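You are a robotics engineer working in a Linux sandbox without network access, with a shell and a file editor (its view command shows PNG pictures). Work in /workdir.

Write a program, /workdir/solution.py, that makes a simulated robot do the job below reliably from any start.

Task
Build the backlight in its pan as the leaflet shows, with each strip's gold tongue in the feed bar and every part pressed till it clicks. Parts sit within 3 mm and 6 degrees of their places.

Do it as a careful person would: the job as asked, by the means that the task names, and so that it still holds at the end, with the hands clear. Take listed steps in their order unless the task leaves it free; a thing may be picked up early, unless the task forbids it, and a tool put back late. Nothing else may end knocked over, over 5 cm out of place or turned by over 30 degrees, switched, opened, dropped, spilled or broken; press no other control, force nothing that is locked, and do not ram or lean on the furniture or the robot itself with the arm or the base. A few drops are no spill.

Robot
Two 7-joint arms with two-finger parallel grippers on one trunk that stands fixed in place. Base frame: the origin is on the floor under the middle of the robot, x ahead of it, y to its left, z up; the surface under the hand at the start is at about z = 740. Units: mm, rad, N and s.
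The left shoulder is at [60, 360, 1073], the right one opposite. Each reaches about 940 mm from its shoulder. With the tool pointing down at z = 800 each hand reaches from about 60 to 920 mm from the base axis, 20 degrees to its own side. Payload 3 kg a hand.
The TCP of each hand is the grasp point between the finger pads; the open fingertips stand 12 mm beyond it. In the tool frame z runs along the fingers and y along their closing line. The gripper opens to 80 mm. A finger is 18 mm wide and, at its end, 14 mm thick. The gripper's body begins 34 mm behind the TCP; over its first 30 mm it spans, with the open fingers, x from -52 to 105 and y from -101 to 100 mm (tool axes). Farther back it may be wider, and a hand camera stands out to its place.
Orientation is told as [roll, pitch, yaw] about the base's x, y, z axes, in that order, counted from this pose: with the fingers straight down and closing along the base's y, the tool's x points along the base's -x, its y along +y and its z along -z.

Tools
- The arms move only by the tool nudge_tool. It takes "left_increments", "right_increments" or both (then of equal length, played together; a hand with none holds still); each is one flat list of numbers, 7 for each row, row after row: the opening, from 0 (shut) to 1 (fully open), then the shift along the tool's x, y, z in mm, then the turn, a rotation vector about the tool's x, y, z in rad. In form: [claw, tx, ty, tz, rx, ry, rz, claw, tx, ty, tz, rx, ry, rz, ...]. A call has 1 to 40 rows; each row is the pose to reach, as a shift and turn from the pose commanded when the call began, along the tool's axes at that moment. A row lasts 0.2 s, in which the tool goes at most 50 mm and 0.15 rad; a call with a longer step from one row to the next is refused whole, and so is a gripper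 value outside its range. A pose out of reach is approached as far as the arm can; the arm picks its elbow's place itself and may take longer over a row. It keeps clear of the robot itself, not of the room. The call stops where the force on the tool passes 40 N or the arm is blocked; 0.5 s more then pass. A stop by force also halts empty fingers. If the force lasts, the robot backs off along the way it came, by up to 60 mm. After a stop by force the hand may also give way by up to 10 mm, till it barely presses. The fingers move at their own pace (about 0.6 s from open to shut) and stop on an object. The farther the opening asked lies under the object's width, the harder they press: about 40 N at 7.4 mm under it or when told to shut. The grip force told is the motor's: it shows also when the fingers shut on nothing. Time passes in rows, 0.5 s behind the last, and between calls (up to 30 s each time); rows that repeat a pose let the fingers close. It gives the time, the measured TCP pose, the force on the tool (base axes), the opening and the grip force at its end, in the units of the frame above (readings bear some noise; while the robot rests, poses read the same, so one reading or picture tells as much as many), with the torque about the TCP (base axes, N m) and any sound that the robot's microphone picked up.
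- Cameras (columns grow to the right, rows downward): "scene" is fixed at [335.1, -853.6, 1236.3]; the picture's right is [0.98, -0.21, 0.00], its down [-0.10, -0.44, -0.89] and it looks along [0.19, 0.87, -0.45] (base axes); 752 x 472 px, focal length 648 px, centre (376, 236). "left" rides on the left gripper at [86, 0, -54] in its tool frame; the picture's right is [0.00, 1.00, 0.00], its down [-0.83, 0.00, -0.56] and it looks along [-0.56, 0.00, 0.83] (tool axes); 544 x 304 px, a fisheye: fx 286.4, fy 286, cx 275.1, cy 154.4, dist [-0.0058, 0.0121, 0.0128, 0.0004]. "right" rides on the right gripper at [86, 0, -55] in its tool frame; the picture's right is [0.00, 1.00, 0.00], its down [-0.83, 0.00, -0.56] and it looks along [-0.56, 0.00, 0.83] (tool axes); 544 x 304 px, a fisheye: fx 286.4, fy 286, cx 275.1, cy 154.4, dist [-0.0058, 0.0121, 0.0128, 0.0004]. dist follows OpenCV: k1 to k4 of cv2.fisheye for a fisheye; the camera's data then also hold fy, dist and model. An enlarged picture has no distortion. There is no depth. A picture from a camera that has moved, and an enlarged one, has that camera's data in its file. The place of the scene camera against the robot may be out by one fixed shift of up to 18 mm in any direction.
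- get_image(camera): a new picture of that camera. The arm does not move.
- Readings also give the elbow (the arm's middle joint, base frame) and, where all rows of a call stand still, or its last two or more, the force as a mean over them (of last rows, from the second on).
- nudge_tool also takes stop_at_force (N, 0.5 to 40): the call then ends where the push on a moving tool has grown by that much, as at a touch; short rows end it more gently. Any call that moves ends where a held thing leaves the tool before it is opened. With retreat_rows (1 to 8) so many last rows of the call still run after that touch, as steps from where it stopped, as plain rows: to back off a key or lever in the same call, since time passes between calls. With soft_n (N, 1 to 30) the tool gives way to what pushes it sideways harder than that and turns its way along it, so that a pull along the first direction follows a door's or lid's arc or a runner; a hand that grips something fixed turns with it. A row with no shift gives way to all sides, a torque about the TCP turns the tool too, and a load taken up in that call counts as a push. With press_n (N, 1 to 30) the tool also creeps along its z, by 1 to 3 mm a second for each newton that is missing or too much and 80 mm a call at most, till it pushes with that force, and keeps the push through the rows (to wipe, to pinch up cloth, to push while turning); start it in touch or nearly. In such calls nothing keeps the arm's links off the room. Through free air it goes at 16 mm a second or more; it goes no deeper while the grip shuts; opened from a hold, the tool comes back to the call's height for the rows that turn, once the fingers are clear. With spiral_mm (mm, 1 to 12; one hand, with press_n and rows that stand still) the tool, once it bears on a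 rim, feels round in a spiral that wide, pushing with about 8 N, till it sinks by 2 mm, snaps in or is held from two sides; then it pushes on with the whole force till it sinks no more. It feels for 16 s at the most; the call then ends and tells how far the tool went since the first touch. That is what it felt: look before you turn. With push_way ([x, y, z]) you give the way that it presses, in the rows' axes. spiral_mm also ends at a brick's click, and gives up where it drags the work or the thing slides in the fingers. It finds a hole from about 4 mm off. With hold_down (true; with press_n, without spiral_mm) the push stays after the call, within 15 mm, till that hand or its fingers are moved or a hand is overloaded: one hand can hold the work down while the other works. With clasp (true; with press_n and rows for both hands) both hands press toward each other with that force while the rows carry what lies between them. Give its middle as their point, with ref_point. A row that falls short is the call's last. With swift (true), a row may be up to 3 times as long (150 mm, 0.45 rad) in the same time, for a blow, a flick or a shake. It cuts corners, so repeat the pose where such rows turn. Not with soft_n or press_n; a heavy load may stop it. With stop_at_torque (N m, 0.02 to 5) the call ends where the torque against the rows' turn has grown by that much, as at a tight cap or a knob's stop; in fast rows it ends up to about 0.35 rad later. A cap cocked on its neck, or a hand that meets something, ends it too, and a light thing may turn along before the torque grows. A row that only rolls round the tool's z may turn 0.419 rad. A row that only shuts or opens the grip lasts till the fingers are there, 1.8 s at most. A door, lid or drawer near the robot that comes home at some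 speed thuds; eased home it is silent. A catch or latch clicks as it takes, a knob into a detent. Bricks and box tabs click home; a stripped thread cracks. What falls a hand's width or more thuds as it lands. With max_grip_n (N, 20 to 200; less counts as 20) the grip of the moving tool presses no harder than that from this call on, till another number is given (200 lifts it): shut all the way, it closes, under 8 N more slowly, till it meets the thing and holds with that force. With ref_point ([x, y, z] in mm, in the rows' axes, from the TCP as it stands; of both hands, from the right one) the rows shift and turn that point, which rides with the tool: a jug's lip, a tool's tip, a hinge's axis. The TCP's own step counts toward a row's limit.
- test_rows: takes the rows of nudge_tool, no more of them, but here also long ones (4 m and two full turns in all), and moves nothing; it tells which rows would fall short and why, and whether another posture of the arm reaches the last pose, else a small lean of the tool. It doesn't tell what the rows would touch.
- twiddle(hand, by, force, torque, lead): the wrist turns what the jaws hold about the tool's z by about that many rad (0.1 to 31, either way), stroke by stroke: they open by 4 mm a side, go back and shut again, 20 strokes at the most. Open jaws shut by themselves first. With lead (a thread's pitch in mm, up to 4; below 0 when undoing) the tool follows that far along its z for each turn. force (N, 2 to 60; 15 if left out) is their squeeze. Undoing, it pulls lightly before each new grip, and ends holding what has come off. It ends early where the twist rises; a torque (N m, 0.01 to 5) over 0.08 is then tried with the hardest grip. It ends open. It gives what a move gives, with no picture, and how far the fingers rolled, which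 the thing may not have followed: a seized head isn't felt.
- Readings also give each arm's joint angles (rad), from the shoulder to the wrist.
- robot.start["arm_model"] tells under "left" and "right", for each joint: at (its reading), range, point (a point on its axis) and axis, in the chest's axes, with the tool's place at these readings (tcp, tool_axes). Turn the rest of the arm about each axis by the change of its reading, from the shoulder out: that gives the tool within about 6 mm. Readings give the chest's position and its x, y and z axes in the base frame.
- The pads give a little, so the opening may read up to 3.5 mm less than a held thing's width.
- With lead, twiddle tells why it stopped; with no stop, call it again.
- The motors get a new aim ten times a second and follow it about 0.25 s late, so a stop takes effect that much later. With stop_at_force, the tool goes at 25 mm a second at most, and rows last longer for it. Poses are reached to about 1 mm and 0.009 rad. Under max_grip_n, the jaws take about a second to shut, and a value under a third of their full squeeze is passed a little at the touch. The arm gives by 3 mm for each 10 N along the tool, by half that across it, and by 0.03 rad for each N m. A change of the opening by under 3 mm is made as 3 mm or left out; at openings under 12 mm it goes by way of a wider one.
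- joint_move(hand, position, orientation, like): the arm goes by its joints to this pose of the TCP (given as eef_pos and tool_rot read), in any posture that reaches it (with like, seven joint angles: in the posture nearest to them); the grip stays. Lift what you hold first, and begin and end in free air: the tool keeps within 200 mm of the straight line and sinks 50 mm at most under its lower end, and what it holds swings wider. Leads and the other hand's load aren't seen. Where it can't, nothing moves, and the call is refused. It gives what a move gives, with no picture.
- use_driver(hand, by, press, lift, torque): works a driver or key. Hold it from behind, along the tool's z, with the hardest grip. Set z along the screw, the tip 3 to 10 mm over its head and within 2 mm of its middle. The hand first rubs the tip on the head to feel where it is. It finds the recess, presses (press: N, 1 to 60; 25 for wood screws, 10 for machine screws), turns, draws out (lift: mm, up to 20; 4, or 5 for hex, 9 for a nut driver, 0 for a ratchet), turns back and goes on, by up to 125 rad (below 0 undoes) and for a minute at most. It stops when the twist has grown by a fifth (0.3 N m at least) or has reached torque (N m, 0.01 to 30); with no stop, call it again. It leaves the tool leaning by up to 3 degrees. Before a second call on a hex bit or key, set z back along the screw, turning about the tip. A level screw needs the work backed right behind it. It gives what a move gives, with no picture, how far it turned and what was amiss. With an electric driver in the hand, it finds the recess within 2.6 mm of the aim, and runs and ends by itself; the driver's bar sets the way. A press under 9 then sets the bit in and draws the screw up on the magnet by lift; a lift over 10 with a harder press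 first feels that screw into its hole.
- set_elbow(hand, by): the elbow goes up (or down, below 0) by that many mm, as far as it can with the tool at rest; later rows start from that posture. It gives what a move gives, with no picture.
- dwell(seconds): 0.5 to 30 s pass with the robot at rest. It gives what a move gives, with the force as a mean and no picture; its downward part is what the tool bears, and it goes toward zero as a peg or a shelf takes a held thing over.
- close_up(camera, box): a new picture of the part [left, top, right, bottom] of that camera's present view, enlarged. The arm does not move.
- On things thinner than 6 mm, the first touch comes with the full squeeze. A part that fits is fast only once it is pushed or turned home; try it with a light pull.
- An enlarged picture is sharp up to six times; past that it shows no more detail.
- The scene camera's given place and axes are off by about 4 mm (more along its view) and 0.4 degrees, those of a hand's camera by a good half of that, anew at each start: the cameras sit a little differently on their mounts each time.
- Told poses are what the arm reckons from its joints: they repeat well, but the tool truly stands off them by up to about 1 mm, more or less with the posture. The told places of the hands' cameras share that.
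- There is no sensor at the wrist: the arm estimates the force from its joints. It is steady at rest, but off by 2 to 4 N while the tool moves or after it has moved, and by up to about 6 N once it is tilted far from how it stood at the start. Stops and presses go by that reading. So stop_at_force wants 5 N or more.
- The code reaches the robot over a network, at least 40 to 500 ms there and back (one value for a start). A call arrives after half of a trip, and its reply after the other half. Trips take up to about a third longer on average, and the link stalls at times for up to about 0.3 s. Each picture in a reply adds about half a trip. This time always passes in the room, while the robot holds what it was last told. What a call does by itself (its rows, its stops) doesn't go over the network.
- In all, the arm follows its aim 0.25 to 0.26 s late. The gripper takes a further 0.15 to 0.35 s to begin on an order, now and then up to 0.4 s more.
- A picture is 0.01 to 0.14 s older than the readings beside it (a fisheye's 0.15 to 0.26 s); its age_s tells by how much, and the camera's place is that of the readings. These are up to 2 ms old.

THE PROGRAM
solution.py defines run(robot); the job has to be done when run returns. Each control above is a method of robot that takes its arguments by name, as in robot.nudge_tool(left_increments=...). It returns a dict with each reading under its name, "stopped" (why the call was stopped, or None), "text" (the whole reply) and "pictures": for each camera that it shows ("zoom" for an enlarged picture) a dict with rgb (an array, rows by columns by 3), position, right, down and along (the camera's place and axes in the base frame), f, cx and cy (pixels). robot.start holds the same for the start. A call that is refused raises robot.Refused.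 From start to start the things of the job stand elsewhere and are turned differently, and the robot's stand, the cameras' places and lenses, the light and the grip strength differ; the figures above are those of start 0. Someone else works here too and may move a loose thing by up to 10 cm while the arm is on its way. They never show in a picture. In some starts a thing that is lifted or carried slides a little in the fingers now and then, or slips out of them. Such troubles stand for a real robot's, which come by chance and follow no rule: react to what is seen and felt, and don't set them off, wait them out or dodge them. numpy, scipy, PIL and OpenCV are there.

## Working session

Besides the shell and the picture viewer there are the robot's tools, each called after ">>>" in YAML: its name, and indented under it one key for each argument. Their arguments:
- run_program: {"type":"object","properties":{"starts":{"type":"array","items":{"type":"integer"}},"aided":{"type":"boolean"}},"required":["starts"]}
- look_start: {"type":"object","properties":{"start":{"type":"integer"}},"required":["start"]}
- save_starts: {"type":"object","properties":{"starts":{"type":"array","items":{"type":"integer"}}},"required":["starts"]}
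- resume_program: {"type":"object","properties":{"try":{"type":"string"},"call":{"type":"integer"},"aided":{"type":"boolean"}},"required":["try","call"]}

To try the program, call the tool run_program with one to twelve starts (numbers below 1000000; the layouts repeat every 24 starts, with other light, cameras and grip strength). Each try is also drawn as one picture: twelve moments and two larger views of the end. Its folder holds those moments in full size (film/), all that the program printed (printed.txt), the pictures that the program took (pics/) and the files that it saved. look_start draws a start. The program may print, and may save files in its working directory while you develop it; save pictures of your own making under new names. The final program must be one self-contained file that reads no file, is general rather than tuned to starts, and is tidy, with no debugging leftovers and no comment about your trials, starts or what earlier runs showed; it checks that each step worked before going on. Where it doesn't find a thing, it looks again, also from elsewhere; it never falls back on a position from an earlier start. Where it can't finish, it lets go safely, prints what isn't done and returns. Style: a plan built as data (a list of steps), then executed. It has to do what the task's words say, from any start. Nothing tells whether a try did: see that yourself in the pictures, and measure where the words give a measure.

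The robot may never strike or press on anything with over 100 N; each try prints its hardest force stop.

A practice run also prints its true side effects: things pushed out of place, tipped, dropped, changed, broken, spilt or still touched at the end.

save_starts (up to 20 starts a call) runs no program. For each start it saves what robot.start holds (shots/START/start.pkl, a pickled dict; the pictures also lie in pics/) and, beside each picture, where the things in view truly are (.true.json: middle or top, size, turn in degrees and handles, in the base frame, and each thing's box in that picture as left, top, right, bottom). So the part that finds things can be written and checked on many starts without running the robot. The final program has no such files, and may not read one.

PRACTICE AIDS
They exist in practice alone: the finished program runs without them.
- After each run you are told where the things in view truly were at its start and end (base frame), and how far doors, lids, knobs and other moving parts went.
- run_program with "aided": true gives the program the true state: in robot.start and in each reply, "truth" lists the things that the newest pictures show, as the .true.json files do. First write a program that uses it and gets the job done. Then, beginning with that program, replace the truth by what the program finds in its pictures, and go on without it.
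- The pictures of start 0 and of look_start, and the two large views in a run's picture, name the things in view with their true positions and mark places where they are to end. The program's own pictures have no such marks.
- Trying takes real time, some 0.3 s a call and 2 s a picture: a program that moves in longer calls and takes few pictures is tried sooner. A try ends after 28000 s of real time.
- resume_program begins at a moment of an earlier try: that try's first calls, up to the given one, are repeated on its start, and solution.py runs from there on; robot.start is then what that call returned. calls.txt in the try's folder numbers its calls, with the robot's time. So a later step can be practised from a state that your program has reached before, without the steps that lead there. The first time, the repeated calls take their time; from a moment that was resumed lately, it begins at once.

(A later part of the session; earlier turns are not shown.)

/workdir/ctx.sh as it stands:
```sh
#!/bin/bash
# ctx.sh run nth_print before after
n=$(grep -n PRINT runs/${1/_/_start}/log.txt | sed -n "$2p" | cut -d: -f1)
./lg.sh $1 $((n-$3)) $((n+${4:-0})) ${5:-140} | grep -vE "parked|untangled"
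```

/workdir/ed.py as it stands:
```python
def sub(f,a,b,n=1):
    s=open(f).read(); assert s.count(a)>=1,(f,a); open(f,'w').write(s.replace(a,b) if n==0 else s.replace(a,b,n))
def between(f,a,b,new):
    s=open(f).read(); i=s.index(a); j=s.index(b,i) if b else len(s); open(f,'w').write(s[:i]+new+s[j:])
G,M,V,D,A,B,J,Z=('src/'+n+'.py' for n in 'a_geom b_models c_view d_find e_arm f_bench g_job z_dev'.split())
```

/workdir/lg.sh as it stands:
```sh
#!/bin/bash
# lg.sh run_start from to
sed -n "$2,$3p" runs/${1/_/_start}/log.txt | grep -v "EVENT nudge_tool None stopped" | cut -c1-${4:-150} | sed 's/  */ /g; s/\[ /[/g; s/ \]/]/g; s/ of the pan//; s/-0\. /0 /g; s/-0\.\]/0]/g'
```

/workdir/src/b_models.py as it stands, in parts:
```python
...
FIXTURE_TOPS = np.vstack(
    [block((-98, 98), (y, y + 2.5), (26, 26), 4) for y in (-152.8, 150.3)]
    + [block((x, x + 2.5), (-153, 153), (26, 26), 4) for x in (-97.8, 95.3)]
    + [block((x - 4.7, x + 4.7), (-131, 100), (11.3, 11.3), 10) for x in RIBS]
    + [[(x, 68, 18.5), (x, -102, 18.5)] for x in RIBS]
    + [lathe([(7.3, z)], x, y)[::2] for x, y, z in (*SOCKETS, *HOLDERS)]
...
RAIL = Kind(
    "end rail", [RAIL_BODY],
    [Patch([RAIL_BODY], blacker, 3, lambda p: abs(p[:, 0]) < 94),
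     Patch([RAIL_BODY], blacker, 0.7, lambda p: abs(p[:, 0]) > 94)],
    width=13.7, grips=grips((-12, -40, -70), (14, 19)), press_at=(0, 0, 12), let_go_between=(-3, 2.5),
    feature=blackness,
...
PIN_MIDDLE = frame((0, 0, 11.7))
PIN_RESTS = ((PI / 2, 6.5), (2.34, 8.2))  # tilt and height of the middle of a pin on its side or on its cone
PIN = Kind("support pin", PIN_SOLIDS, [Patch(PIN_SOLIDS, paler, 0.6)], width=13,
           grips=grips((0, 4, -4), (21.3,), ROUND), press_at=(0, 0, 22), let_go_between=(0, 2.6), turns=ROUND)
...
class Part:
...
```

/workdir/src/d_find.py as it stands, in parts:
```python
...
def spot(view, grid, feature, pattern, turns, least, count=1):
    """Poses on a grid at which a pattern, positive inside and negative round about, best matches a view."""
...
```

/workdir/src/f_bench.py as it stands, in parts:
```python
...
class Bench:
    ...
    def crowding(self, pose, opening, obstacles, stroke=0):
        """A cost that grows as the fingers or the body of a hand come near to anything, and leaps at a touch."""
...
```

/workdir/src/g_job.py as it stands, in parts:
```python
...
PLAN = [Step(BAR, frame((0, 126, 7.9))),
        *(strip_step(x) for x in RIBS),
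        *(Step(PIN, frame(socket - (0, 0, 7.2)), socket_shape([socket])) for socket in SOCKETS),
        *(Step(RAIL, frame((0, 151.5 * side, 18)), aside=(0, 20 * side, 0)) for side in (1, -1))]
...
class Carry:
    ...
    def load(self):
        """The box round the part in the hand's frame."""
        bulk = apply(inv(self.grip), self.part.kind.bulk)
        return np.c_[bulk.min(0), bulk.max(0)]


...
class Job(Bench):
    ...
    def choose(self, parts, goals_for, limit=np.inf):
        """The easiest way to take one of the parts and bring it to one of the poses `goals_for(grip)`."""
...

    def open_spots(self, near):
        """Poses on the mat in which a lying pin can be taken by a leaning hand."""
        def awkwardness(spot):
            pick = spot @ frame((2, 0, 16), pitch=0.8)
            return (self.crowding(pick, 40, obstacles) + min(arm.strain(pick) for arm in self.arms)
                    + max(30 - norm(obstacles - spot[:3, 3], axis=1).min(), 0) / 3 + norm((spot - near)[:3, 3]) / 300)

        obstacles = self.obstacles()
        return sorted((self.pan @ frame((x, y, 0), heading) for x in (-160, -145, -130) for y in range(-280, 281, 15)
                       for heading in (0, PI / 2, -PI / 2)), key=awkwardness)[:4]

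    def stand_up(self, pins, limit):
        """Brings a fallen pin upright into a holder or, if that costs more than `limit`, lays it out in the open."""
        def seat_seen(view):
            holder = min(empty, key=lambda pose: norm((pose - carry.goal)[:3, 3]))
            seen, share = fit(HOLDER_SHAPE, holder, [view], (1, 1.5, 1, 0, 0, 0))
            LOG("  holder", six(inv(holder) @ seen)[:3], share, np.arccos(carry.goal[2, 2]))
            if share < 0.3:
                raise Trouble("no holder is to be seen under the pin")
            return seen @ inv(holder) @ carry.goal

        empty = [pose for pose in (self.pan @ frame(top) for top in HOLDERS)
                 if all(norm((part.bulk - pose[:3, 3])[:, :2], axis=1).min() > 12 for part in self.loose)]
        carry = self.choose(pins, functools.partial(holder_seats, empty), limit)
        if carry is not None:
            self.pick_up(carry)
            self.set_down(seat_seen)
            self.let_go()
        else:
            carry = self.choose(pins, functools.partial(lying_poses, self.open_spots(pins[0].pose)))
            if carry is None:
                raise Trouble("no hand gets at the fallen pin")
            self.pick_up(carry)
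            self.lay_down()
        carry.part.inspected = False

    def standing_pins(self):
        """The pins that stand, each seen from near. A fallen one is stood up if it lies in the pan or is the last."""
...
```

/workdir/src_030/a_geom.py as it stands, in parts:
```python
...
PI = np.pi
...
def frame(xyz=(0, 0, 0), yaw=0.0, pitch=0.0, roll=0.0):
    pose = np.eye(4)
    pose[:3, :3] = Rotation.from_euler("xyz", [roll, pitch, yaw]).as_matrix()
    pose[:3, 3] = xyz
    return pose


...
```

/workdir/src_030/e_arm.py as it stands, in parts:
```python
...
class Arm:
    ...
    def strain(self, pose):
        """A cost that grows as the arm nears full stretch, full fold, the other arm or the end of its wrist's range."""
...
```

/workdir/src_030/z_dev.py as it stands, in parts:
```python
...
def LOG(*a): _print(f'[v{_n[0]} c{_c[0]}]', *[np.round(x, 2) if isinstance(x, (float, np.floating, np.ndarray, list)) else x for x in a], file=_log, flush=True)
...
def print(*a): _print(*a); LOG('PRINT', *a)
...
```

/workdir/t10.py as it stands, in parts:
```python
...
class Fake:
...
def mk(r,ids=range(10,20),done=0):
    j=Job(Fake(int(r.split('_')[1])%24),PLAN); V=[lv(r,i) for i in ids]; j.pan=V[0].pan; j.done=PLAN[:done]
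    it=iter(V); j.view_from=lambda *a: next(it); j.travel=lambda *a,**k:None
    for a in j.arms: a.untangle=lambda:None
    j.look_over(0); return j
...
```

>>> run_program:
  starts: [240,241,242,243,244,245,246,247,248,249,250,251]

```text
start 240: the program ran to its end; ended at 760 s after 420 calls; force stops 0; side effects: none; picture: runs/031_start240/film.png
truly, at the start (base frame, mm): green feed bar middle [469.0, 40.0, 769.0], turned 0.0 degrees; short light strip middle [639.0, 104.0, 768.0], turned 0.0 degrees; short light strip middle [639.0, 150.0, 768.0], turned -180.0 degrees; short light strip middle [639.0, 196.0, 768.0], turned 0.0 degrees; short light strip middle [639.0, -284.0, 768.0], turned -180.0 degrees; white support pin middle [450.0, -289.0, 760.0], turned -145.0 degrees; white support pin middle [503.0, 43.0, 763.0], turned 81.0 degrees; white support pin middle [443.0, -80.0, 763.0], turned 1.0 degrees; white support pin middle [512.0, -132.0, 763.0], turned 133.0 degrees; white support pin middle [472.0, -364.0, 763.0], turned -75.0 degrees; black end rail middle [637.0, -332.0, 758.0], turned -90.0 degrees; black end rail middle [637.0, -378.0, 758.0], turned -90.0 degrees; blue screen spray middle [472.0, -440.0, 795.0], turned -90.0 degrees; screen care caddy middle [652.0, 335.0, 755.0], turned -90.0 degrees; green polish jar middle [472.0, 262.0, 769.0], turned -90.0 degrees; backlight pan middle [635.0, -90.0, 765.0], turned -90.0 degrees
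truly, at the end (base frame, mm): green feed bar middle [635.0, 37.0, 765.0], turned -90.0 degrees; short light strip middle [563.0, -91.0, 768.0], turned -90.0 degrees; short light strip middle [611.0, -91.0, 768.0], turned -90.0 degrees; short light strip middle [659.0, -91.0, 768.0], turned -90.0 degrees; short light strip middle [707.0, -91.0, 768.0], turned -90.0 degrees; white support pin middle [587.0, -174.0, 768.0], turned 66.0 degrees; white support pin middle [683.0, -14.0, 768.0], turned 81.0 degrees; white support pin middle [635.0, -94.0, 768.0], turned 2.0 degrees; white support pin middle [683.0, -174.0, 768.0], turned 133.0 degrees; white support pin middle [587.0, -14.0, 768.0], turned 14.0 degrees; black end rail middle [635.0, 62.0, 776.0], turned -90.0 degrees; black end rail middle [635.0, -241.0, 776.0], turned 90.0 degrees; blue screen spray middle [472.0, -440.0, 795.0], turned -90.0 degrees; yellow swab tube middle [468.0, -498.0, 780.0], turned -90.0 degrees; red screen brush middle [468.0, 322.0, 785.0], turned -90.0 degrees; grey replacement remote middle [537.0, 555.0, 749.0], turned 2.0 degrees
Every part has clicked home.
seated 12 real 1124 cpu 51

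start 241: the program ran to its end; ended at 778 s after 452 calls; force stops 0; side effects: none; picture: runs/031_start241/film.png
truly, at the start (base frame, mm): green feed bar middle [419.0, -10.0, 769.0], turned 0.0 degrees; short light strip middle [589.0, 54.0, 768.0], turned 0.0 degrees; short light strip middle [589.0, 100.0, 768.0], turned 180.0 degrees; short light strip middle [589.0, 146.0, 768.0], turned 0.0 degrees; short light strip middle [589.0, -334.0, 768.0], turned 180.0 degrees; white support pin middle [440.0, -133.0, 763.0], turned 5.0 degrees; white support pin middle [447.0, -371.0, 763.0], turned -178.0 degrees; white support pin middle [454.0, -232.0, 763.0], turned -103.0 degrees; white support pin middle [385.0, -51.0, 763.0], turned 92.0 degrees; white support pin middle [453.0, -191.0, 763.0], turned -60.0 degrees; black end rail middle [587.0, -382.0, 758.0], turned -90.0 degrees; black end rail middle [587.0, -428.0, 758.0], turned -90.0 degrees; blue screen spray middle [422.0, -490.0, 795.0], turned -90.0 degrees; backlight pan middle [585.0, -140.0, 765.0], turned -90.0 degrees; green job board middle [657.0, -140.0, 752.0], turned -90.0 degrees; green polish jar middle [422.0, 212.0, 769.0], turned -90.0 degrees
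truly, at the end (base frame, mm): green feed bar middle [585.0, -13.0, 765.0], turned -90.0 degrees; short light strip middle [513.0, -141.0, 768.0], turned -90.0 degrees; short light strip middle [657.0, -141.0, 768.0], turned -90.0 degrees; short light strip middle [561.0, -141.0, 768.0], turned -90.0 degrees; short light strip middle [609.0, -141.0, 768.0], turned -90.0 degrees; white support pin middle [633.0, -64.0, 768.0], turned 6.0 degrees; white support pin middle [537.0, -224.0, 768.0], turned -133.0 degrees; white support pin middle [633.0, -224.0, 768.0], turned -102.0 degrees; white support pin middle [537.0, -64.0, 768.0], turned 94.0 degrees; white support pin middle [585.0, -144.0, 768.0], turned -60.0 degrees; black end rail middle [585.0, 12.0, 776.0], turned -90.0 degrees; black end rail middle [585.0, -291.0, 776.0], turned -90.0 degrees; blue screen spray middle [422.0, -490.0, 795.0], turned -90.0 degrees; yellow swab tube middle [418.0, -548.0, 780.0], turned -90.0 degrees; grey replacement remote middle [487.0, 505.0, 749.0], turned 2.0 degrees; red screen brush middle [418.0, 272.0, 785.0], turned -90.0 degrees
Every part has clicked home.
seated 12 real 1188 cpu 41

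start 242: the program ran to its end; ended at 1484 s after 696 calls; force stops 0; side effects: none; picture: runs/031_start242/film.png
truly, at the start (base frame, mm): green feed bar middle [319.0, 40.0, 769.0], turned 0.0 degrees; short light strip middle [489.0, 104.0, 768.0], turned 0.0 degrees; short light strip middle [489.0, 150.0, 768.0], turned -180.0 degrees; short light strip middle [489.0, 196.0, 768.0], turned 0.0 degrees; short light strip middle [489.0, -284.0, 768.0], turned -180.0 degrees; white support pin middle [288.0, -9.0, 763.0], turned -94.0 degrees; white support pin middle [359.0, -244.0, 763.0], turned -108.0 degrees; white support pin middle [375.0, -360.0, 763.0], turned 87.0 degrees; white support pin middle [350.0, -144.0, 763.0], turned 156.0 degrees; white support pin middle [266.0, -224.0, 746.0], turned 88.0 degrees; black end rail middle [487.0, -332.0, 758.0], turned -90.0 degrees; black end rail middle [565.0, -369.0, 758.0], turned 94.0 degrees; backlight leaflet middle [732.0, -90.0, 885.0], turned -90.0 degrees; backlight pan middle [485.0, -90.0, 765.0], turned -90.0 degrees; green job board middle [557.0, -90.0, 752.0], turned -90.0 degrees; blue screen spray middle [322.0, -440.0, 795.0], turned -90.0 degrees
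truly, at the end (base frame, mm): green feed bar middle [485.0, 37.0, 765.0], turned 90.0 degrees; short light strip middle [461.0, -91.0, 768.0], turned -90.0 degrees; short light strip middle [509.0, -91.0, 768.0], turned -90.0 degrees; short light strip middle [557.0, -91.0, 768.0], turned -90.0 degrees; short light strip middle [413.0, -91.0, 768.0], turned -90.0 degrees; white support pin middle [485.0, -94.0, 768.0], turned -81.0 degrees; white support pin middle [437.0, -174.0, 768.0], turned 55.0 degrees; white support pin middle [533.0, -174.0, 768.0], turned 73.0 degrees; white support pin middle [533.0, -14.0, 768.0], turned 156.0 degrees; white support pin middle [437.0, -14.0, 768.0], turned -94.0 degrees; black end rail middle [485.0, 62.0, 776.0], turned -90.0 degrees; black end rail middle [485.0, -241.0, 776.0], turned 90.0 degrees; blue screen spray middle [322.0, -440.0, 795.0], turned -90.0 degrees; yellow swab tube middle [318.0, -498.0, 780.0], turned -90.0 degrees; red screen brush middle [318.0, 322.0, 785.0], turned -90.0 degrees; grey replacement remote middle [387.0, 555.0, 749.0], turned 2.0 degrees
feed bar at (0, 126) of the pan: the right arm was stopped in row 6 (right hand): the held thing left the tool; the commanded pose is now the measured one
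support pin at (48, -85) of the pan: the support pin is no longer where it was seen
support pin at (-48, -85) of the pan: the right arm was stopped in row 13 (right hand): the held thing left the tool; the commanded pose is now the measured one
support pin at (-48, -85) of the pan: the right arm was stopped in row 8 (right hand): the held thing left the tool; the commanded pose is now the measured one
Every part has clicked home.
seated 12 real 1879 cpu 79

start 243: the program ran to its end; ended at 732 s after 397 calls; force stops 0; side effects: none; picture: runs/031_start243/film.png
truly, at the start (base frame, mm): green feed bar middle [319.0, 140.0, 769.0], turned 0.0 degrees; short light strip middle [489.0, 204.0, 768.0], turned 0.0 degrees; short light strip middle [489.0, 250.0, 768.0], turned -180.0 degrees; short light strip middle [489.0, 296.0, 768.0], turned 0.0 degrees; short light strip middle [489.0, -184.0, 768.0], turned -180.0 degrees; white support pin middle [358.0, 142.0, 763.0], turned -28.0 degrees; white support pin middle [334.0, 8.0, 763.0], turned -62.0 degrees; white support pin middle [345.0, -33.0, 763.0], turned 90.0 degrees; white support pin middle [292.0, -53.0, 763.0], turned 176.0 degrees; white support pin middle [364.0, -95.0, 763.0], turned -89.0 degrees; black end rail middle [487.0, -232.0, 758.0], turned -90.0 degrees; black end rail middle [487.0, -278.0, 758.0], turned -90.0 degrees; screen care caddy middle [502.0, 435.0, 755.0], turned -90.0 degrees; green polish jar middle [322.0, 362.0, 769.0], turned -90.0 degrees; backlight pan middle [485.0, 10.0, 765.0], turned -90.0 degrees; red screen brush middle [318.0, 422.0, 785.0], turned -90.0 degrees
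truly, at the end (base frame, mm): green feed bar middle [485.0, 136.0, 765.0], turned 90.0 degrees; short light strip middle [413.0, 8.0, 768.0], turned -90.0 degrees; short light strip middle [509.0, 8.0, 768.0], turned -90.0 degrees; short light strip middle [557.0, 8.0, 768.0], turned -90.0 degrees; short light strip middle [461.0, 8.0, 768.0], turned -90.0 degrees; white support pin middle [533.0, 85.0, 768.0], turned -27.0 degrees; white support pin middle [485.0, 5.0, 768.0], turned -78.0 degrees; white support pin middle [533.0, -75.0, 768.0], turned 90.0 degrees; white support pin middle [437.0, 85.0, 768.0], turned 176.0 degrees; white support pin middle [437.0, -75.0, 768.0], turned -87.0 degrees; black end rail middle [485.0, 162.0, 776.0], turned -90.0 degrees; black end rail middle [485.0, -141.0, 776.0], turned -90.0 degrees; red screen brush middle [318.0, 422.0, 785.0], turned -90.0 degrees; yellow swab tube middle [318.0, -398.0, 780.0], turned -90.0 degrees; blue screen spray middle [322.0, -340.0, 795.0], turned -90.0 degrees; green polish jar middle [322.0, 362.0, 769.0], turned -90.0 degrees
Every part has clicked home.
seated 12 real 1049 cpu 42

start 244: the program ran to its end; ended at 813 s after 441 calls; force stops 0; side effects: none; picture: runs/031_start244/film.png
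truly, at the start (base frame, mm): green feed bar middle [469.0, 140.0, 769.0], turned 0.0 degrees; short light strip middle [639.0, 204.0, 768.0], turned 0.0 degrees; short light strip middle [639.0, 250.0, 768.0], turned 180.0 degrees; short light strip middle [639.0, 296.0, 768.0], turned 0.0 degrees; short light strip middle [639.0, -184.0, 768.0], turned 180.0 degrees; white support pin middle [512.0, 163.0, 763.0], turned 22.0 degrees; white support pin middle [511.0, -58.0, 763.0], turned 63.0 degrees; white support pin middle [519.0, -258.0, 763.0], turned -65.0 degrees; white support pin middle [515.0, -96.0, 763.0], turned 37.0 degrees; white support pin middle [472.0, -133.0, 763.0], turned 84.0 degrees; black end rail middle [637.0, -232.0, 758.0], turned -90.0 degrees; black end rail middle [637.0, -278.0, 758.0], turned -90.0 degrees; green polish jar middle [472.0, 362.0, 769.0], turned -90.0 degrees; red screen brush middle [468.0, 422.0, 785.0], turned -90.0 degrees; orange dust blower middle [782.0, -355.0, 792.0], turned -90.0 degrees; backlight pan middle [635.0, 10.0, 765.0], turned -90.0 degrees
truly, at the end (base frame, mm): green feed bar middle [636.0, 135.0, 765.0], turned 90.0 degrees; short light strip middle [612.0, 7.0, 768.0], turned -90.0 degrees; short light strip middle [660.0, 7.0, 768.0], turned -90.0 degrees; short light strip middle [708.0, 7.0, 768.0], turned -90.0 degrees; short light strip middle [564.0, 7.0, 768.0], turned -90.0 degrees; white support pin middle [684.0, 84.0, 768.0], turned 23.0 degrees; white support pin middle [636.0, 4.0, 768.0], turned 67.0 degrees; white support pin middle [588.0, 84.0, 768.0], turned -79.0 degrees; white support pin middle [684.0, -76.0, 768.0], turned 37.0 degrees; white support pin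 middle [588.0, -76.0, 768.0], turned -6.0 degrees; black end rail middle [636.0, 161.0, 776.0], turned -90.0 degrees; black end rail middle [636.0, -142.0, 776.0], turned 90.0 degrees; red screen brush middle [468.0, 422.0, 785.0], turned -90.0 degrees; yellow swab tube middle [468.0, -398.0, 780.0], turned -90.0 degrees; blue screen spray middle [472.0, -340.0, 795.0], turned -90.0 degrees; green polish jar middle [472.0, 362.0, 769.0], turned -90.0 degrees
end rail at (0, -152) of the pan: the end rail did not click home
Every part has clicked home.
seated 12 real 1187 cpu 61

start 245: the program ran to its end; ended at 761 s after 387 calls; force stops 0; side effects: none; picture: runs/031_start245/film.png
truly, at the start (base frame, mm): green feed bar middle [469.0, 40.0, 769.0], turned 0.0 degrees; short light strip middle [639.0, 104.0, 768.0], turned 0.0 degrees; short light strip middle [639.0, 150.0, 768.0], turned -180.0 degrees; short light strip middle [639.0, 196.0, 768.0], turned 0.0 degrees; short light strip middle [639.0, -284.0, 768.0], turned -180.0 degrees; white support pin middle [540.0, -333.0, 763.0], turned 87.0 degrees; white support pin middle [568.0, -337.0, 763.0], turned 1.0 degrees; white support pin middle [508.0, -95.0, 763.0], turned -58.0 degrees; white support pin middle [491.0, -126.0, 763.0], turned -18.0 degrees; white support pin middle [437.0, -199.0, 763.0], turned -142.0 degrees; black end rail middle [684.0, -333.0, 758.0], turned 81.0 degrees; black end rail middle [637.0, -378.0, 758.0], turned -90.0 degrees; blue screen spray middle [472.0, -440.0, 795.0], turned -90.0 degrees; green polish jar middle [472.0, 262.0, 769.0], turned -90.0 degrees; yellow swab tube middle [468.0, -498.0, 780.0], turned -90.0 degrees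; red screen brush middle [468.0, 322.0, 785.0], turned -90.0 degrees
truly, at the end (base frame, mm): green feed bar middle [635.0, 37.0, 765.0], turned -90.0 degrees; short light strip middle [563.0, -91.0, 768.0], turned -90.0 degrees; short light strip middle [611.0, -91.0, 768.0], turned -90.0 degrees; short light strip middle [659.0, -91.0, 768.0], turned -90.0 degrees; short light strip middle [707.0, -91.0, 768.0], turned -90.0 degrees; white support pin middle [587.0, -174.0, 768.0], turned 85.0 degrees; white support pin middle [683.0, -174.0, 768.0], turned 4.0 degrees; white support pin middle [587.0, -14.0, 768.0], turned -58.0 degrees; white support pin middle [635.0, -94.0, 768.0], turned -32.0 degrees; white support pin middle [683.0, -14.0, 768.0], turned -142.0 degrees; black end rail middle [635.0, 62.0, 776.0], turned 90.0 degrees; black end rail middle [635.0, -241.0, 776.0], turned 90.0 degrees; blue screen spray middle [472.0, -440.0, 795.0], turned -90.0 degrees; yellow swab tube middle [468.0, -498.0, 780.0], turned -90.0 degrees; red screen brush middle [468.0, 322.0, 785.0], turned -90.0 degrees; grey replacement remote middle [537.0, 555.0, 749.0], turned 2.0 degrees
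Every part has clicked home.
seated 12 real 1062 cpu 50

start 246: the program ran to its end; ended at 714 s after 378 calls; force stops 0; side effects: none; picture: runs/031_start246/film.png
truly, at the start (base frame, mm): green feed bar middle [419.0, 90.0, 769.0], turned 0.0 degrees; short light strip middle [589.0, 154.0, 768.0], turned 0.0 degrees; short light strip middle [589.0, 200.0, 768.0], turned -180.0 degrees; short light strip middle [589.0, 246.0, 768.0], turned 0.0 degrees; short light strip middle [589.0, -234.0, 768.0], turned -180.0 degrees; white support pin middle [466.0, -97.0, 763.0], turned 85.0 degrees; white support pin middle [387.0, 132.0, 763.0], turned -124.0 degrees; white support pin middle [386.0, -286.0, 763.0], turned 124.0 degrees; white support pin middle [406.0, -243.0, 763.0], turned 156.0 degrees; white support pin middle [391.0, 2.0, 763.0], turned -180.0 degrees; black end rail middle [587.0, -282.0, 758.0], turned -90.0 degrees; black end rail middle [500.0, -323.0, 758.0], turned -89.0 degrees; red screen brush middle [418.0, 372.0, 785.0], turned -90.0 degrees; green polish jar middle [422.0, 312.0, 769.0], turned -90.0 degrees; backlight pan middle [585.0, -40.0, 765.0], turned -90.0 degrees; green job board middle [657.0, -40.0, 752.0], turned -90.0 degrees
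truly, at the end (base frame, mm): green feed bar middle [585.0, 87.0, 765.0], turned -90.0 degrees; short light strip middle [657.0, -41.0, 768.0], turned -90.0 degrees; short light strip middle [513.0, -41.0, 768.0], turned -90.0 degrees; short light strip middle [609.0, -41.0, 768.0], turned -90.0 degrees; short light strip middle [561.0, -41.0, 768.0], turned -90.0 degrees; white support pin middle [633.0, 36.0, 768.0], turned 85.0 degrees; white support pin middle [537.0, 36.0, 768.0], turned -138.0 degrees; white support pin middle [585.0, -44.0, 768.0], turned 138.0 degrees; white support pin middle [537.0, -124.0, 768.0], turned -144.0 degrees; white support pin middle [633.0, -124.0, 768.0], turned 167.0 degrees; black end rail middle [585.0, 112.0, 776.0], turned -90.0 degrees; black end rail middle [585.0, -191.0, 776.0], turned -90.0 degrees; yellow swab tube middle [418.0, -448.0, 780.0], turned -90.0 degrees; blue screen spray middle [422.0, -390.0, 795.0], turned -90.0 degrees; red screen brush middle [418.0, 372.0, 785.0], turned -90.0 degrees; green polish jar middle [422.0, 312.0, 769.0], turned -90.0 degrees
Every part has clicked home.
seated 12 real 1030 cpu 41

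start 247: the program ran to its end; ended at 783 s after 371 calls; force stops 0; side effects: none; picture: runs/031_start247/film.png
truly, at the start (base frame, mm): green feed bar middle [469.0, 140.0, 769.0], turned 0.0 degrees; short light strip middle [639.0, 204.0, 768.0], turned 0.0 degrees; short light strip middle [639.0, 250.0, 768.0], turned -180.0 degrees; short light strip middle [639.0, 296.0, 768.0], turned 0.0 degrees; short light strip middle [639.0, -184.0, 768.0], turned -180.0 degrees; white support pin middle [449.0, -66.0, 763.0], turned 67.0 degrees; white support pin middle [475.0, 26.0, 763.0], turned 157.0 degrees; white support pin middle [497.0, -73.0, 763.0], turned 103.0 degrees; white support pin middle [514.0, 50.0, 763.0], turned -106.0 degrees; white support pin middle [505.0, -103.0, 763.0], turned -24.0 degrees; black end rail middle [637.0, -232.0, 758.0], turned -90.0 degrees; black end rail middle [637.0, -278.0, 758.0], turned -90.0 degrees; red screen brush middle [468.0, 422.0, 785.0], turned -90.0 degrees; green polish jar middle [472.0, 362.0, 769.0], turned -90.0 degrees; screen care caddy middle [652.0, 435.0, 755.0], turned -90.0 degrees; backlight pan middle [635.0, 10.0, 765.0], turned -90.0 degrees
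truly, at the end (base frame, mm): green feed bar middle [635.0, 136.0, 765.0], turned 90.0 degrees; short light strip middle [563.0, 8.0, 768.0], turned -90.0 degrees; short light strip middle [659.0, 9.0, 768.0], turned -90.0 degrees; short light strip middle [707.0, 9.0, 768.0], turned -90.0 degrees; short light strip middle [611.0, 8.0, 768.0], turned -90.0 degrees; white support pin middle [587.0, -75.0, 768.0], turned 67.0 degrees; white support pin middle [683.0, -74.0, 768.0], turned 156.0 degrees; white support pin middle [635.0, 5.0, 768.0], turned 132.0 degrees; white support pin middle [683.0, 86.0, 768.0], turned -103.0 degrees; white support pin middle [587.0, 85.0, 768.0], turned -24.0 degrees; black end rail middle [635.0, 162.0, 776.0], turned -90.0 degrees; black end rail middle [635.0, -141.0, 776.0], turned 90.0 degrees; red screen brush middle [468.0, 422.0, 785.0], turned -90.0 degrees; yellow swab tube middle [468.0, -398.0, 780.0], turned -90.0 degrees; blue screen spray middle [472.0, -340.0, 795.0], turned -90.0 degrees; green polish jar middle [472.0, 362.0, 769.0], turned -90.0 degrees
Every part has clicked home.
seated 12 real 1075 cpu 38

start 248: the program ran to its end; ended at 745 s after 413 calls; force stops 0; side effects: none; picture: runs/031_start248/film.png
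truly, at the start (base frame, mm): green feed bar middle [319.0, 90.0, 769.0], turned 0.0 degrees; short light strip middle [489.0, 154.0, 768.0], turned 0.0 degrees; short light strip middle [489.0, 200.0, 768.0], turned -180.0 degrees; short light strip middle [489.0, 246.0, 768.0], turned 0.0 degrees; short light strip middle [489.0, -234.0, 768.0], turned -180.0 degrees; white support pin middle [341.0, -54.0, 763.0], turned -9.0 degrees; white support pin middle [326.0, -196.0, 763.0], turned 31.0 degrees; white support pin middle [363.0, -129.0, 763.0], turned -18.0 degrees; white support pin middle [285.0, -178.0, 763.0], turned 58.0 degrees; white support pin middle [362.0, -158.0, 763.0], turned -87.0 degrees; black end rail middle [487.0, -282.0, 758.0], turned -90.0 degrees; black end rail middle [487.0, -328.0, 758.0], turned -90.0 degrees; orange dust blower middle [632.0, -405.0, 792.0], turned -90.0 degrees; backlight pan middle [485.0, -40.0, 765.0], turned -90.0 degrees; green job board middle [557.0, -40.0, 752.0], turned -90.0 degrees; backlight leaflet middle [732.0, -40.0, 885.0], turned -90.0 degrees
truly, at the end (base frame, mm): green feed bar middle [485.0, 86.0, 765.0], turned -90.0 degrees; short light strip middle [413.0, -42.0, 768.0], turned -90.0 degrees; short light strip middle [461.0, -42.0, 768.0], turned -90.0 degrees; short light strip middle [557.0, -42.0, 768.0], turned -90.0 degrees; short light strip middle [509.0, -42.0, 768.0], turned -90.0 degrees; white support pin middle [533.0, 35.0, 768.0], turned -9.0 degrees; white support pin middle [533.0, -125.0, 768.0], turned -46.0 degrees; white support pin middle [437.0, 35.0, 768.0], turned -17.0 degrees; white support pin middle [437.0, -125.0, 768.0], turned 59.0 degrees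; white support pin middle [485.0, -45.0, 768.0], turned -115.0 degrees; black end rail middle [485.0, 112.0, 776.0], turned -90.0 degrees; black end rail middle [485.0, -191.0, 776.0], turned -90.0 degrees; yellow swab tube middle [318.0, -448.0, 780.0], turned -90.0 degrees; blue screen spray middle [322.0, -390.0, 795.0], turned -90.0 degrees; red screen brush middle [318.0, 372.0, 785.0], turned -90.0 degrees; purple screen cloth middle [463.0, -450.0, 759.0], its own corners [[395.0, -359.0, 759.0], [468.0, -441.0, 741.0], [516.0, -495.0, 741.0], [492.0, -347.0, 740.0]], 24% lying open
Every part has clicked home.
seated 12 real 1085 cpu 44

start 249: the program ran to its end; ended at 812 s after 405 calls; force stops 0; side effects: none; picture: runs/031_start249/film.png
truly, at the start (base frame, mm): green feed bar middle [519.0, 190.0, 769.0], turned 0.0 degrees; short light strip middle [689.0, 254.0, 768.0], turned 0.0 degrees; short light strip middle [689.0, 300.0, 768.0], turned -180.0 degrees; short light strip middle [689.0, 346.0, 768.0], turned 0.0 degrees; short light strip middle [689.0, -134.0, 768.0], turned -180.0 degrees; white support pin middle [554.0, -37.0, 763.0], turned 97.0 degrees; white support pin middle [546.0, -83.0, 763.0], turned -39.0 degrees; white support pin middle [488.0, 25.0, 763.0], turned -128.0 degrees; white support pin middle [536.0, -188.0, 763.0], turned 77.0 degrees; white support pin middle [565.0, -221.0, 763.0], turned -11.0 degrees; black end rail middle [685.0, -172.0, 758.0], turned 84.0 degrees; black end rail middle [696.0, -228.0, 758.0], turned -94.0 degrees; blue screen spray middle [522.0, -290.0, 795.0], turned -90.0 degrees; yellow swab tube middle [518.0, -348.0, 780.0], turned -90.0 degrees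; purple screen cloth middle [663.0, -350.0, 759.0], its own corners [[595.0, -259.0, 759.0], [668.0, -341.0, 741.0], [716.0, -395.0, 741.0], [691.0, -247.0, 740.0]], 24% lying open; green polish jar middle [522.0, 412.0, 769.0], turned -90.0 degrees
truly, at the end (base frame, mm): green feed bar middle [685.0, 186.0, 765.0], turned 90.0 degrees; short light strip middle [661.0, 58.0, 768.0], turned -90.0 degrees; short light strip middle [709.0, 58.0, 768.0], turned -90.0 degrees; short light strip middle [757.0, 59.0, 768.0], turned -90.0 degrees; short light strip middle [613.0, 58.0, 768.0], turned -90.0 degrees; white support pin middle [733.0, 135.0, 768.0], turned 98.0 degrees; white support pin middle [733.0, -25.0, 768.0], turned -40.0 degrees; white support pin middle [637.0, -25.0, 768.0], turned -129.0 degrees; white support pin middle [685.0, 55.0, 768.0], turned 121.0 degrees; white support pin middle [637.0, 135.0, 768.0], turned 63.0 degrees; black end rail middle [685.0, 212.0, 776.0], turned 90.0 degrees; black end rail middle [685.0, -91.0, 776.0], turned -90.0 degrees; red screen brush middle [518.0, 472.0, 785.0], turned -90.0 degrees; green polish jar middle [522.0, 412.0, 769.0], turned -90.0 degrees; yellow swab tube middle [518.0, -348.0, 780.0], turned -90.0 degrees; blue screen spray middle [522.0, -290.0, 795.0], turned -90.0 degrees
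support pin at (-48, -85) of the pan: no support pin is to be seen
Every part has clicked home.
seated 12 real 1145 cpu 43

start 250: the program ran to its end; ended at 868 s after 487 calls; force stops 0; side effects: none; picture: runs/031_start250/film.png
truly, at the start (base frame, mm): green feed bar middle [369.0, 40.0, 769.0], turned 0.0 degrees; short light strip middle [539.0, 104.0, 768.0], turned 0.0 degrees; short light strip middle [539.0, 150.0, 768.0], turned 180.0 degrees; short light strip middle [539.0, 196.0, 768.0], turned 0.0 degrees; short light strip middle [539.0, -284.0, 768.0], turned 180.0 degrees; white support pin middle [404.0, -93.0, 763.0], turned -139.0 degrees; white support pin middle [397.0, -192.0, 763.0], turned -164.0 degrees; white support pin middle [343.0, -230.0, 763.0], turned 123.0 degrees; white support pin middle [340.0, -94.0, 763.0], turned 116.0 degrees; white support pin middle [390.0, -119.0, 758.0], turned 113.0 degrees; black end rail middle [537.0, -332.0, 758.0], turned -90.0 degrees; black end rail middle [537.0, -378.0, 758.0], turned -90.0 degrees; green polish jar middle [372.0, 262.0, 769.0], turned -90.0 degrees; red screen brush middle [368.0, 322.0, 785.0], turned -90.0 degrees; orange dust blower middle [682.0, -455.0, 792.0], turned -90.0 degrees; backlight leaflet middle [782.0, -90.0, 885.0], turned -90.0 degrees
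truly, at the end (base frame, mm): green feed bar middle [535.0, 37.0, 765.0], turned -90.0 degrees; short light strip middle [463.0, -91.0, 768.0], turned -90.0 degrees; short light strip middle [607.0, -91.0, 768.0], turned -90.0 degrees; short light strip middle [511.0, -91.0, 768.0], turned -90.0 degrees; short light strip middle [559.0, -91.0, 768.0], turned -90.0 degrees; white support pin middle [487.0, -14.0, 768.0], turned -154.0 degrees; white support pin middle [583.0, -174.0, 768.0], turned -165.0 degrees; white support pin middle [535.0, -94.0, 768.0], turned 122.0 degrees; white support pin middle [583.0, -14.0, 768.0], turned 117.0 degrees; white support pin middle [487.0, -174.0, 768.0], turned 0.0 degrees; black end rail middle [535.0, 62.0, 776.0], turned 90.0 degrees; black end rail middle [535.0, -241.0, 776.0], turned -90.0 degrees; blue screen spray middle [372.0, -440.0, 795.0], turned -90.0 degrees; yellow swab tube middle [368.0, -498.0, 780.0], turned -90.0 degrees; red screen brush middle [368.0, 322.0, 785.0], turned -90.0 degrees; grey replacement remote middle [437.0, 555.0, 749.0], turned 2.0 degrees
end rail at (0, 152) of the pan: the end rail is no longer where it was seen
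Every part has clicked home.
seated 12 real 1262 cpu 52

start 251: the program ran to its end; ended at 781 s after 378 calls; force stops 0; side effects: none; picture: runs/031_start251/film.png
truly, at the start (base frame, mm): green feed bar middle [519.0, 40.0, 769.0], turned 0.0 degrees; short light strip middle [689.0, 104.0, 768.0], turned 0.0 degrees; short light strip middle [689.0, 150.0, 768.0], turned -180.0 degrees; short light strip middle [689.0, 196.0, 768.0], turned 0.0 degrees; short light strip middle [689.0, -284.0, 768.0], turned -180.0 degrees; white support pin middle [497.0, -153.0, 763.0], turned -30.0 degrees; white support pin middle [550.0, -35.0, 763.0], turned -6.0 degrees; white support pin middle [491.0, -303.0, 763.0], turned -159.0 degrees; white support pin middle [558.0, -108.0, 763.0], turned 172.0 degrees; white support pin middle [516.0, -374.0, 763.0], turned -138.0 degrees; black end rail middle [687.0, -332.0, 758.0], turned -90.0 degrees; black end rail middle [687.0, -378.0, 758.0], turned -90.0 degrees; red screen brush middle [518.0, 322.0, 785.0], turned -90.0 degrees; green polish jar middle [522.0, 262.0, 769.0], turned -90.0 degrees; screen care caddy middle [702.0, 335.0, 755.0], turned -90.0 degrees; blue screen spray middle [522.0, -440.0, 795.0], turned -90.0 degrees
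truly, at the end (base frame, mm): green feed bar middle [685.0, 37.0, 765.0], turned 90.0 degrees; short light strip middle [613.0, -91.0, 768.0], turned -90.0 degrees; short light strip middle [661.0, -91.0, 768.0], turned -90.0 degrees; short light strip middle [709.0, -91.0, 768.0], turned -90.0 degrees; short light strip middle [757.0, -91.0, 768.0], turned -90.0 degrees; white support pin middle [733.0, -174.0, 768.0], turned -27.0 degrees; white support pin middle [685.0, -94.0, 768.0], turned 9.0 degrees; white support pin middle [637.0, -14.0, 768.0], turned -154.0 degrees; white support pin middle [733.0, -14.0, 768.0], turned 172.0 degrees; white support pin middle [637.0, -174.0, 768.0], turned 162.0 degrees; black end rail middle [685.0, 62.0, 776.0], turned -90.0 degrees; black end rail middle [685.0, -241.0, 776.0], turned 90.0 degrees; yellow swab tube middle [518.0, -498.0, 780.0], turned -90.0 degrees; blue screen spray middle [522.0, -440.0, 795.0], turned -90.0 degrees; red screen brush middle [518.0, 322.0, 785.0], turned -90.0 degrees; grey replacement remote middle [587.0, 555.0, 749.0], turned 2.0 degrees
Every part has clicked home.
seated 12 real 1099 cpu 43
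```

```bash
cd /workdir && ./ctx.sh 031_244 1 12 14; echo; ./ctx.sh 031_249 1 3 6; echo; n=$(grep -n PRINT runs/031_start242/log.txt | sed -n 3p | cut -d: -f1); ./lg.sh 031_242 $((n-14)) $((n+36)) 130 | grep -E "option|PRINT| pin |gripped|hold|down"
```

```text
[v52 c364] pre [0.96 -0.06 -0.74 -0.07 -6.24 -2.43] 0.95
[v52 c370] at [-0.58 -0.19 -0.16 4.97 -3.25 -6.3]
[v52 c371] gripped 13.2 [0.1 -0.2 0. 0 0. 0.]
[v53 c375] hold [-0.4 0.09 0.2 -0.33 6.83 -2.17] 0.86
[v53 c375] pan [-0.42 -0.78 0.12 0. 0. -1.36] 0.86
[v53 c378] down 7.88 [-0.48 0.21 7.88 3.74 -1.9 3.36] 11
[v54 c380] hold [0.14 -0.04 -0.15 -0.15 0.1 -1.36] 0.86
[v54 c380] pan [0.16 0.24 0.39 0. 0. -0.32] 0.87
[v54 c385] down 0.34 [1.23 -0.19 0.34 1.64 -10.78 4.38] 11
[v54 c390] press 24 3.35 [0.79 2.23] 0 [-2.2 0.9 5.1]
[v54 c392] press 30 3.15 [-0.1 1.62] 0 [-3.4 0.7 4.7]
[v54 c394] press 35 3.15 [0.69 2.12] 0 [-2.4 -0.2 3.4]
[v54 c395] PRINT end rail at (0, -152): the end rail did not click home
[v64 c416] pan [0.92 -0.32 0. 0. 0. -0.47] 0.68
[v64 c416] survey rail(2,-152,20)
[v64 c416] end rail at (0, -152)
[v64 c417] option 1.25 right [-12. 14.] [-10.14 -152.61 33.99 0 -0.03] [-12. -151.5 32. 0 0]
[v65 c420] pre [0.74 0.17 1.23 0.04 -2.09 -1.84] 0.88
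[v65 c424] at [0.13 -0.22 0.22 -1.85 -2.39 2.04]
[v65 c425] gripped 13.4 [0 -0.12 0 0 0. 0]
[v66 c428] hold [0.13 0 0.47 -0.11 8.2 4.26] 0.93
[v66 c428] pan [0.57 -0.8 1.03 0. 0. 2.51] 0.93
[v66 c434] down -0.03 [0.03 0.2 -0.03 -0.27 5.59 0.68] 11
[v66 c439] press 24 -0.38 [0.23 0.61] 1 [-2. -0.7 3.5]

[v47 c290] down 0.97 [0.57 0.01 0.84 2.18 -5. 0.56] 8
[v47 c295] press 24 -0.19 [1.22 -0.48] 1 [1.4 1. 3.5]
[v47 c296] support pin at (-48, -85)
[v47 c296] PRINT support pin at (-48, -85): no support pin is to be seen
[v57 c317] pan [0.36 0.48 0. 0. 0. 3.09] 0.78
[v57 c317] survey rail(-0,-232,0) rail(11,-288,0) pin(-196,-34,0)
[v57 c317] support pin at (-48, -85)
[v59 c321] pin [-197. -34.7 11.31] [0. 0. 1.] 1.0
[v59 c321] option 0.32 right [0. 21.3] [-197. -34.7 20.91 0. 0] [-48. -85. 26.1 0. 0]

[v84 c411] down 0.56 [0.66 -0.03 0.56 2. 7. -0.21] 8
[v84 c417] support pin at (-48, -85)
[v84 c417] option 47.46 right [-6.8 11.38] [-165.36 -102.61 13.3 1.89 0.] [-130. -275.5 13.3 1.57 0]
[v85 c431] gripped 12.2 [0.13 0.05 0.1 0 0 0.]
[v87 c443] pin [-130.3 -279.27 8.2] [0.03 0.72 -0.7] 0.99
[v87 c443] option 34.89 right [-5.3 6.19] [-130.31 -279.54 15.84 -1.62 -0.4] [-145. 235.51 11.8 1.57 0.37]
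[v88 c457] gripped 12.2 [0.23 -0.01 0.01 9.73 1.02 6.44]
[v88 c459] PRINT support pin at (-48, -85): the right arm was stopped in row 13 (right hand): the held thing left the t
[v98 c481] support pin at (-48, -85)
[v100 c486] pin [-147.14 -86.92 8.2] [0.46 -0.55 -0.7] 0.99
[v100 c486] option 43.1 right [-6.8 11.38] [-144.23 -90.35 13.3 2.27 0.] [-145. 240.5 13.3 1.57 0.]
[v101 c498] gripped 11.9 [-0.06 0.03 0.2 0. 0. 0.]
[v103 c510] pin [-144.93 245.54 8.2] [0.04 -0.72 -0.7] 0.99
[v103 c510] option 46.25 right [-4.68 6.54] [-144.95 246. 15.15 1.62 -0.25] [-145. -265.45 15.15 -1.57 -0.25]
[v104 c522] gripped 12.2 [0.05 0.29 0.19 -0.25 0 -0.97]
[v106 c533] pin [-145.25 -265.15 8.2] [0.03 0.72 -0.7] 0.99
[v106 c533] option 41.79 right [-5.3 6.19] [-145.26 -265.42 15.84 -1.62 -0.4] [-160. 235.51 11.8 1.57 0.37]
[v107 c541] gripped 12.2 [0.04 -0.02 0.09 0 2. 0.]
[v107 c543] PRINT support pin at (-48, -85): the right arm was stopped in row 8 (right hand): the held thing left the t
[v117 c579] support pin at (-48, -85)
[v119 c584] pin [-101.26 -198.44 6.5] [0.86 -0.52 0.] 0.88
[v119 c584] option 26.35 right [-6.7 11.7] [-101.26 -198.44 13.2 2.6 0] [-145. -265. 13.2 -1.57 0]
[v120 c595] gripped 12.2 [0.09 0.08 0. 0. 0 0]
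[v122 c608] pin [-144.78 -265.38 6.5] [0. 1. 0.] 0.82
[v122 c608] option 10.72 right [-9.56 14.47] [-144.77 -262.6 16.06 1.57 0.75] [-169.49 -32.99 22.39 -0.52 -0.42]
```

```bash
cd /workdir && export OMP_NUM_THREADS=1 OPENBLAS_NUM_THREADS=1 && cat > t25.py <<'E'
from t10 import *
import dev,os
C=[]
dev.LOG=lambda *a: C.append(a[1]) if a[0]=='  option' else None
def job(r):
    f=f'/tmp/j{r}.pkl'
    if not os.path.exists(f): j=mk(r); pickle.dump((j.pan,j.clutter),open(f,'wb'))
    j=Job(Fake(int(r.split('_')[1])%24),PLAN); j.pan,j.clutter=pickle.load(open(f,'rb')); j.done=PLAN[:9]; j.travel=lambda *a,**k:None
    for a in j.arms: a.untangle=lambda:None
    return j
for r in sys.argv[1:]:
    j=job(r); rng=np.random.default_rng(1); out=[]; t=time.time(); N=[]
    for k in range(14):
        while 1:
            xy=rng.uniform((-195,-290),(-112,170)); tilt,h=PIN_RESTS[k%2]
            if norm(FIXTURE_TOPS[FIXTURE_TOPS[:,2]>1,:2]-xy,axis=1).min()>12: break
        pin=Part(PIN,j.pan@frame((*xy,h),rng.uniform(-PI,PI),tilt)@inv(PIN_MIDDLE),True)
        j.loose=[pin]+[Part(RAIL,j.pan@frame((2,y,0))) for y in (-242,-288)]; j.tried=[]; j.active=j.arms[0]; s=[]
        def pick(c): j.carry=c; j.tried+=[c.pick,c.put]; tl=np.arccos(c.goal[2,2]); s.append('%s%.0f/%.0f'%('HSC'[int(tl>1)+int(tl>2)],C[-1]-8*tl-4*tl*tl,norm((c.pick-c.put)[:3,3])/10)); c.part.pose=c.goal
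        j.pick_up=pick; j.set_down=j.let_go=j.lay_down=lambda *a:None
        j.inspect_pin=lambda p:setattr(p,'inspected',True)
        try: j.standing_pins()
        except Trouble as e: s.append('FAIL')
        out.append('sc'[k%2]+':'+' '.join(s)); N.append(len(s))
    print(r,j.pan[:2,3].round(),'mean',round(np.mean(N),2),'t/carry %.1f'%((time.time()-t)/sum(N)),' | '.join(out),flush=True)
E
(python t25.py 031_242 031_249 > /tmp/a.txt 2>&1 & python t25.py 031_243 031_246 > /tmp/b.txt 2>&1; wait); cat /tmp/a.txt /tmp/b.txt
```

```text
031_242 [485. -90.] mean 4.14 t/carry 1.3 s:S1/10 H7/28 H12/4 | c:C8/13 C7/50 C5/50 S19/50 H7/26 H12/4 FAIL | s:S2/35 H7/28 H12/4 | c:C2/18 C5/50 S19/50 H7/26 H12/4 | s:S3/35 H7/28 H12/4 | c:S18/18 H7/26 H12/4 | s:S9/8 S4/4 H8/31 H12/4 | c:C9/29 C3/3 S17/4 H7/26 H12/4 | s:S7/10 H9/28 H12/4 | c:C9/25 C3/3 S17/4 H7/26 H12/4 | s:H7/17 H12/4 | c:C4/24 C6/51 S19/50 H7/26 H12/4 | s:S10/10 H7/23 H12/4 | c:C9/23 C9/50 C5/50 S19/50 H7/26 H12/4 FAIL
031_249 [684.  60.] mean 3.93 t/carry 1.7 s:S2/10 H7/28 H12/5 | c:C8/13 S11/50 H7/26 H12/5 | s:S3/35 H7/28 H12/5 | c:C3/20 C5/51 S18/50 H7/26 H12/5 | s:S9/35 H7/28 H12/5 | c:C10/18 C6/50 S18/50 H7/26 H12/5 | s:S8/8 S5/5 H7/31 H12/5 | c:C10/29 C3/3 S17/4 H7/26 H12/5 | s:S8/10 H8/28 H12/5 | c:C3/25 C5/51 S18/50 H7/26 H12/5 | s:H8/17 H12/5 | c:C2/24 C5/51 S18/50 H7/26 H12/5 | s:S9/10 H7/5 H12/14 | c:C3/30 C5/51 S18/50 H7/26 H12/5
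031_243 [485.  11.] mean 4.21 t/carry 1.4 s:S4/10 H7/28 H12/5 | c:C9/13 C9/51 C8/53 S27/52 H7/26 H12/5 FAIL | s:S4/35 H7/28 H12/5 | c:C4/18 C8/51 S27/52 H7/26 H12/5 | s:S4/35 H7/28 H12/5 | c:S22/18 H7/26 H12/5 | s:S12/8 S5/5 H7/31 H12/5 | c:C11/29 C6/3 S16/5 H7/26 H12/5 | s:S10/10 H8/28 H12/5 | c:C5/28 C11/52 C8/53 S27/52 H7/26 H12/5 FAIL | s:H7/17 H12/5 | c:C5/29 C11/52 C8/53 S27/52 H7/26 H12/5 FAIL | s:S10/10 H7/18 H12/5 | c:C5/23 S27/52 H7/26 H12/5
031_246 [585. -38.] mean 4.57 t/carry 1.4 s:S2/10 H7/28 H12/5 | c:C7/13 C8/49 C5/51 S25/52 H7/26 H12/5 FAIL | s:S3/35 H7/28 H12/5 | c:C3/18 C5/51 C6/50 C5/51 C6/52 C5/51 FAIL | s:S3/35 H7/28 H12/5 | c:S20/18 H7/26 H12/5 | s:S9/8 S5/5 H7/31 H12/5 | c:C10/29 C4/3 S20/5 H7/26 H12/5 | s:S8/10 H8/28 H12/5 | c:C6/25 C5/53 C6/50 C5/51 C6/50 C5/50 FAIL | s:H7/17 H12/5 | c:C4/24 C5/53 C6/50 C5/51 C6/50 C5/50 FAIL | s:S8/10 H7/5 H12/14 | c:C7/30 C5/53 C6/50 C5/51 C6/50 C5/50 FAIL
```

```bash
cd /workdir && export OMP_NUM_THREADS=1 OPENBLAS_NUM_THREADS=1 && python - <<'E'
from ed import *
between(J,'    def open_spots(self, near):','    def stand_up(','''    def open_spots(self, pin):
        """Poses on the mat, the best for each heading, in which a lying pin can be taken by a leaning hand."""
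        def awkwardness(spot):
            pick, gap = spot @ frame((2, 0, 16), pitch=0.8), norm(obstacles - spot[:3, 3], axis=1).min()
            return (self.crowding(pick, 40, obstacles) + min(arm.strain(pick) for arm in self.arms)
                    + max(30 - gap, 0) / 3 + norm((spot - pin.pose)[:3, 3]) / 300)

        obstacles = self.obstacles(but=pin)
        best = [min((self.pan @ frame((x, y, 0), heading) for x in (-160, -145, -130) for y in range(-280, 281, 15)),
                    key=awkwardness) for heading in (0, PI / 2, -PI / 2)]
        LOG("  spots", *[np.r_[(inv(self.pan) @ s)[:2, 3], awkwardness(s)] for s in best])
        return [spot for spot in best if awkwardness(spot) < min(map(awkwardness, best)) + 3]

''')
sub(J,'''            carry = self.choose(pins, functools.partial(lying_poses, self.open_spots(pins[0].pose)))
''','''            carries = (self.choose([pin], functools.partial(lying_poses, self.open_spots(pin))) for pin in pins)
            carry = next(filter(None, carries), None)
''')
sub('t25.py',"c.part.pose=c.goal","c.part.pose=c.goal if tl>1 else frame(c.goal[:3,3])")
E
(python t25.py 031_242 031_249 > /tmp/a.txt 2>&1 & python t25.py 031_243 031_246 > /tmp/b.txt 2>&1; wait); cat /tmp/a.txt /tmp/b.txt
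```

```text
031_242 [485. -90.] mean 2.21 t/carry 0.9 s:S1/10 H7/28 | c:C7/40 S9/2 H9/26 | s:S2/35 H7/28 | c:S12/18 H9/26 | s:S3/35 H7/28 | c:S10/18 H9/26 | s:S9/7 H9/26 | c:C5/27 C7/1 S9/2 H9/26 | s:S5/8 H9/26 | c:S9/23 H9/26 | s:H7/17 | c:S11/23 H9/26 | s:S8/42 S3/0 H7/28 | c:S11/29 H9/26
031_249 [684.  60.] mean 2.64 t/carry 0.9 s:S2/10 H7/28 | c:C7/40 C3/0 C6/0 C9/2 S16/1 H9/27 FAIL | s:S3/35 H7/28 | c:S15/18 H9/27 | s:S9/35 H7/28 | c:S16/18 H9/27 | s:S7/7 H9/27 | c:C7/27 C8/1 C3/0 C6/0 C10/52 C4/0 FAIL | s:S8/10 H8/28 | c:S12/23 H9/27 | s:H8/17 | c:S14/23 H9/27 | s:S8/39 H9/27 | c:S14/28 H9/27
031_243 [485.  11.] mean 2.14 t/carry 0.8 s:S4/10 H7/28 | c:C8/40 S22/2 H9/27 | s:S4/35 H7/28 | c:S20/18 H9/27 | s:S4/35 H7/28 | c:S21/18 H9/27 | s:S11/7 H9/27 | c:C7/27 C10/1 S22/2 H15/27 | s:S8/8 H9/27 | c:S19/23 H9/27 | s:H7/17 | c:S19/23 H9/27 | s:S8/39 H9/27 | c:S19/29 H9/27
031_246 [585. -38.] mean 2.21 t/carry 0.8 s:S2/10 H7/28 | c:C7/40 S16/3 H9/27 | s:S3/35 H7/28 | c:S13/18 H9/27 | s:S3/35 H7/28 | c:S16/18 H9/27 | s:S10/9 H8/28 | c:C6/27 C9/2 S16/2 H9/27 | s:S6/8 H9/27 | c:S10/23 H9/27 | s:H7/17 | c:S14/23 H9/27 | s:S9/42 S4/0 H7/28 | c:S13/28 H9/27
```

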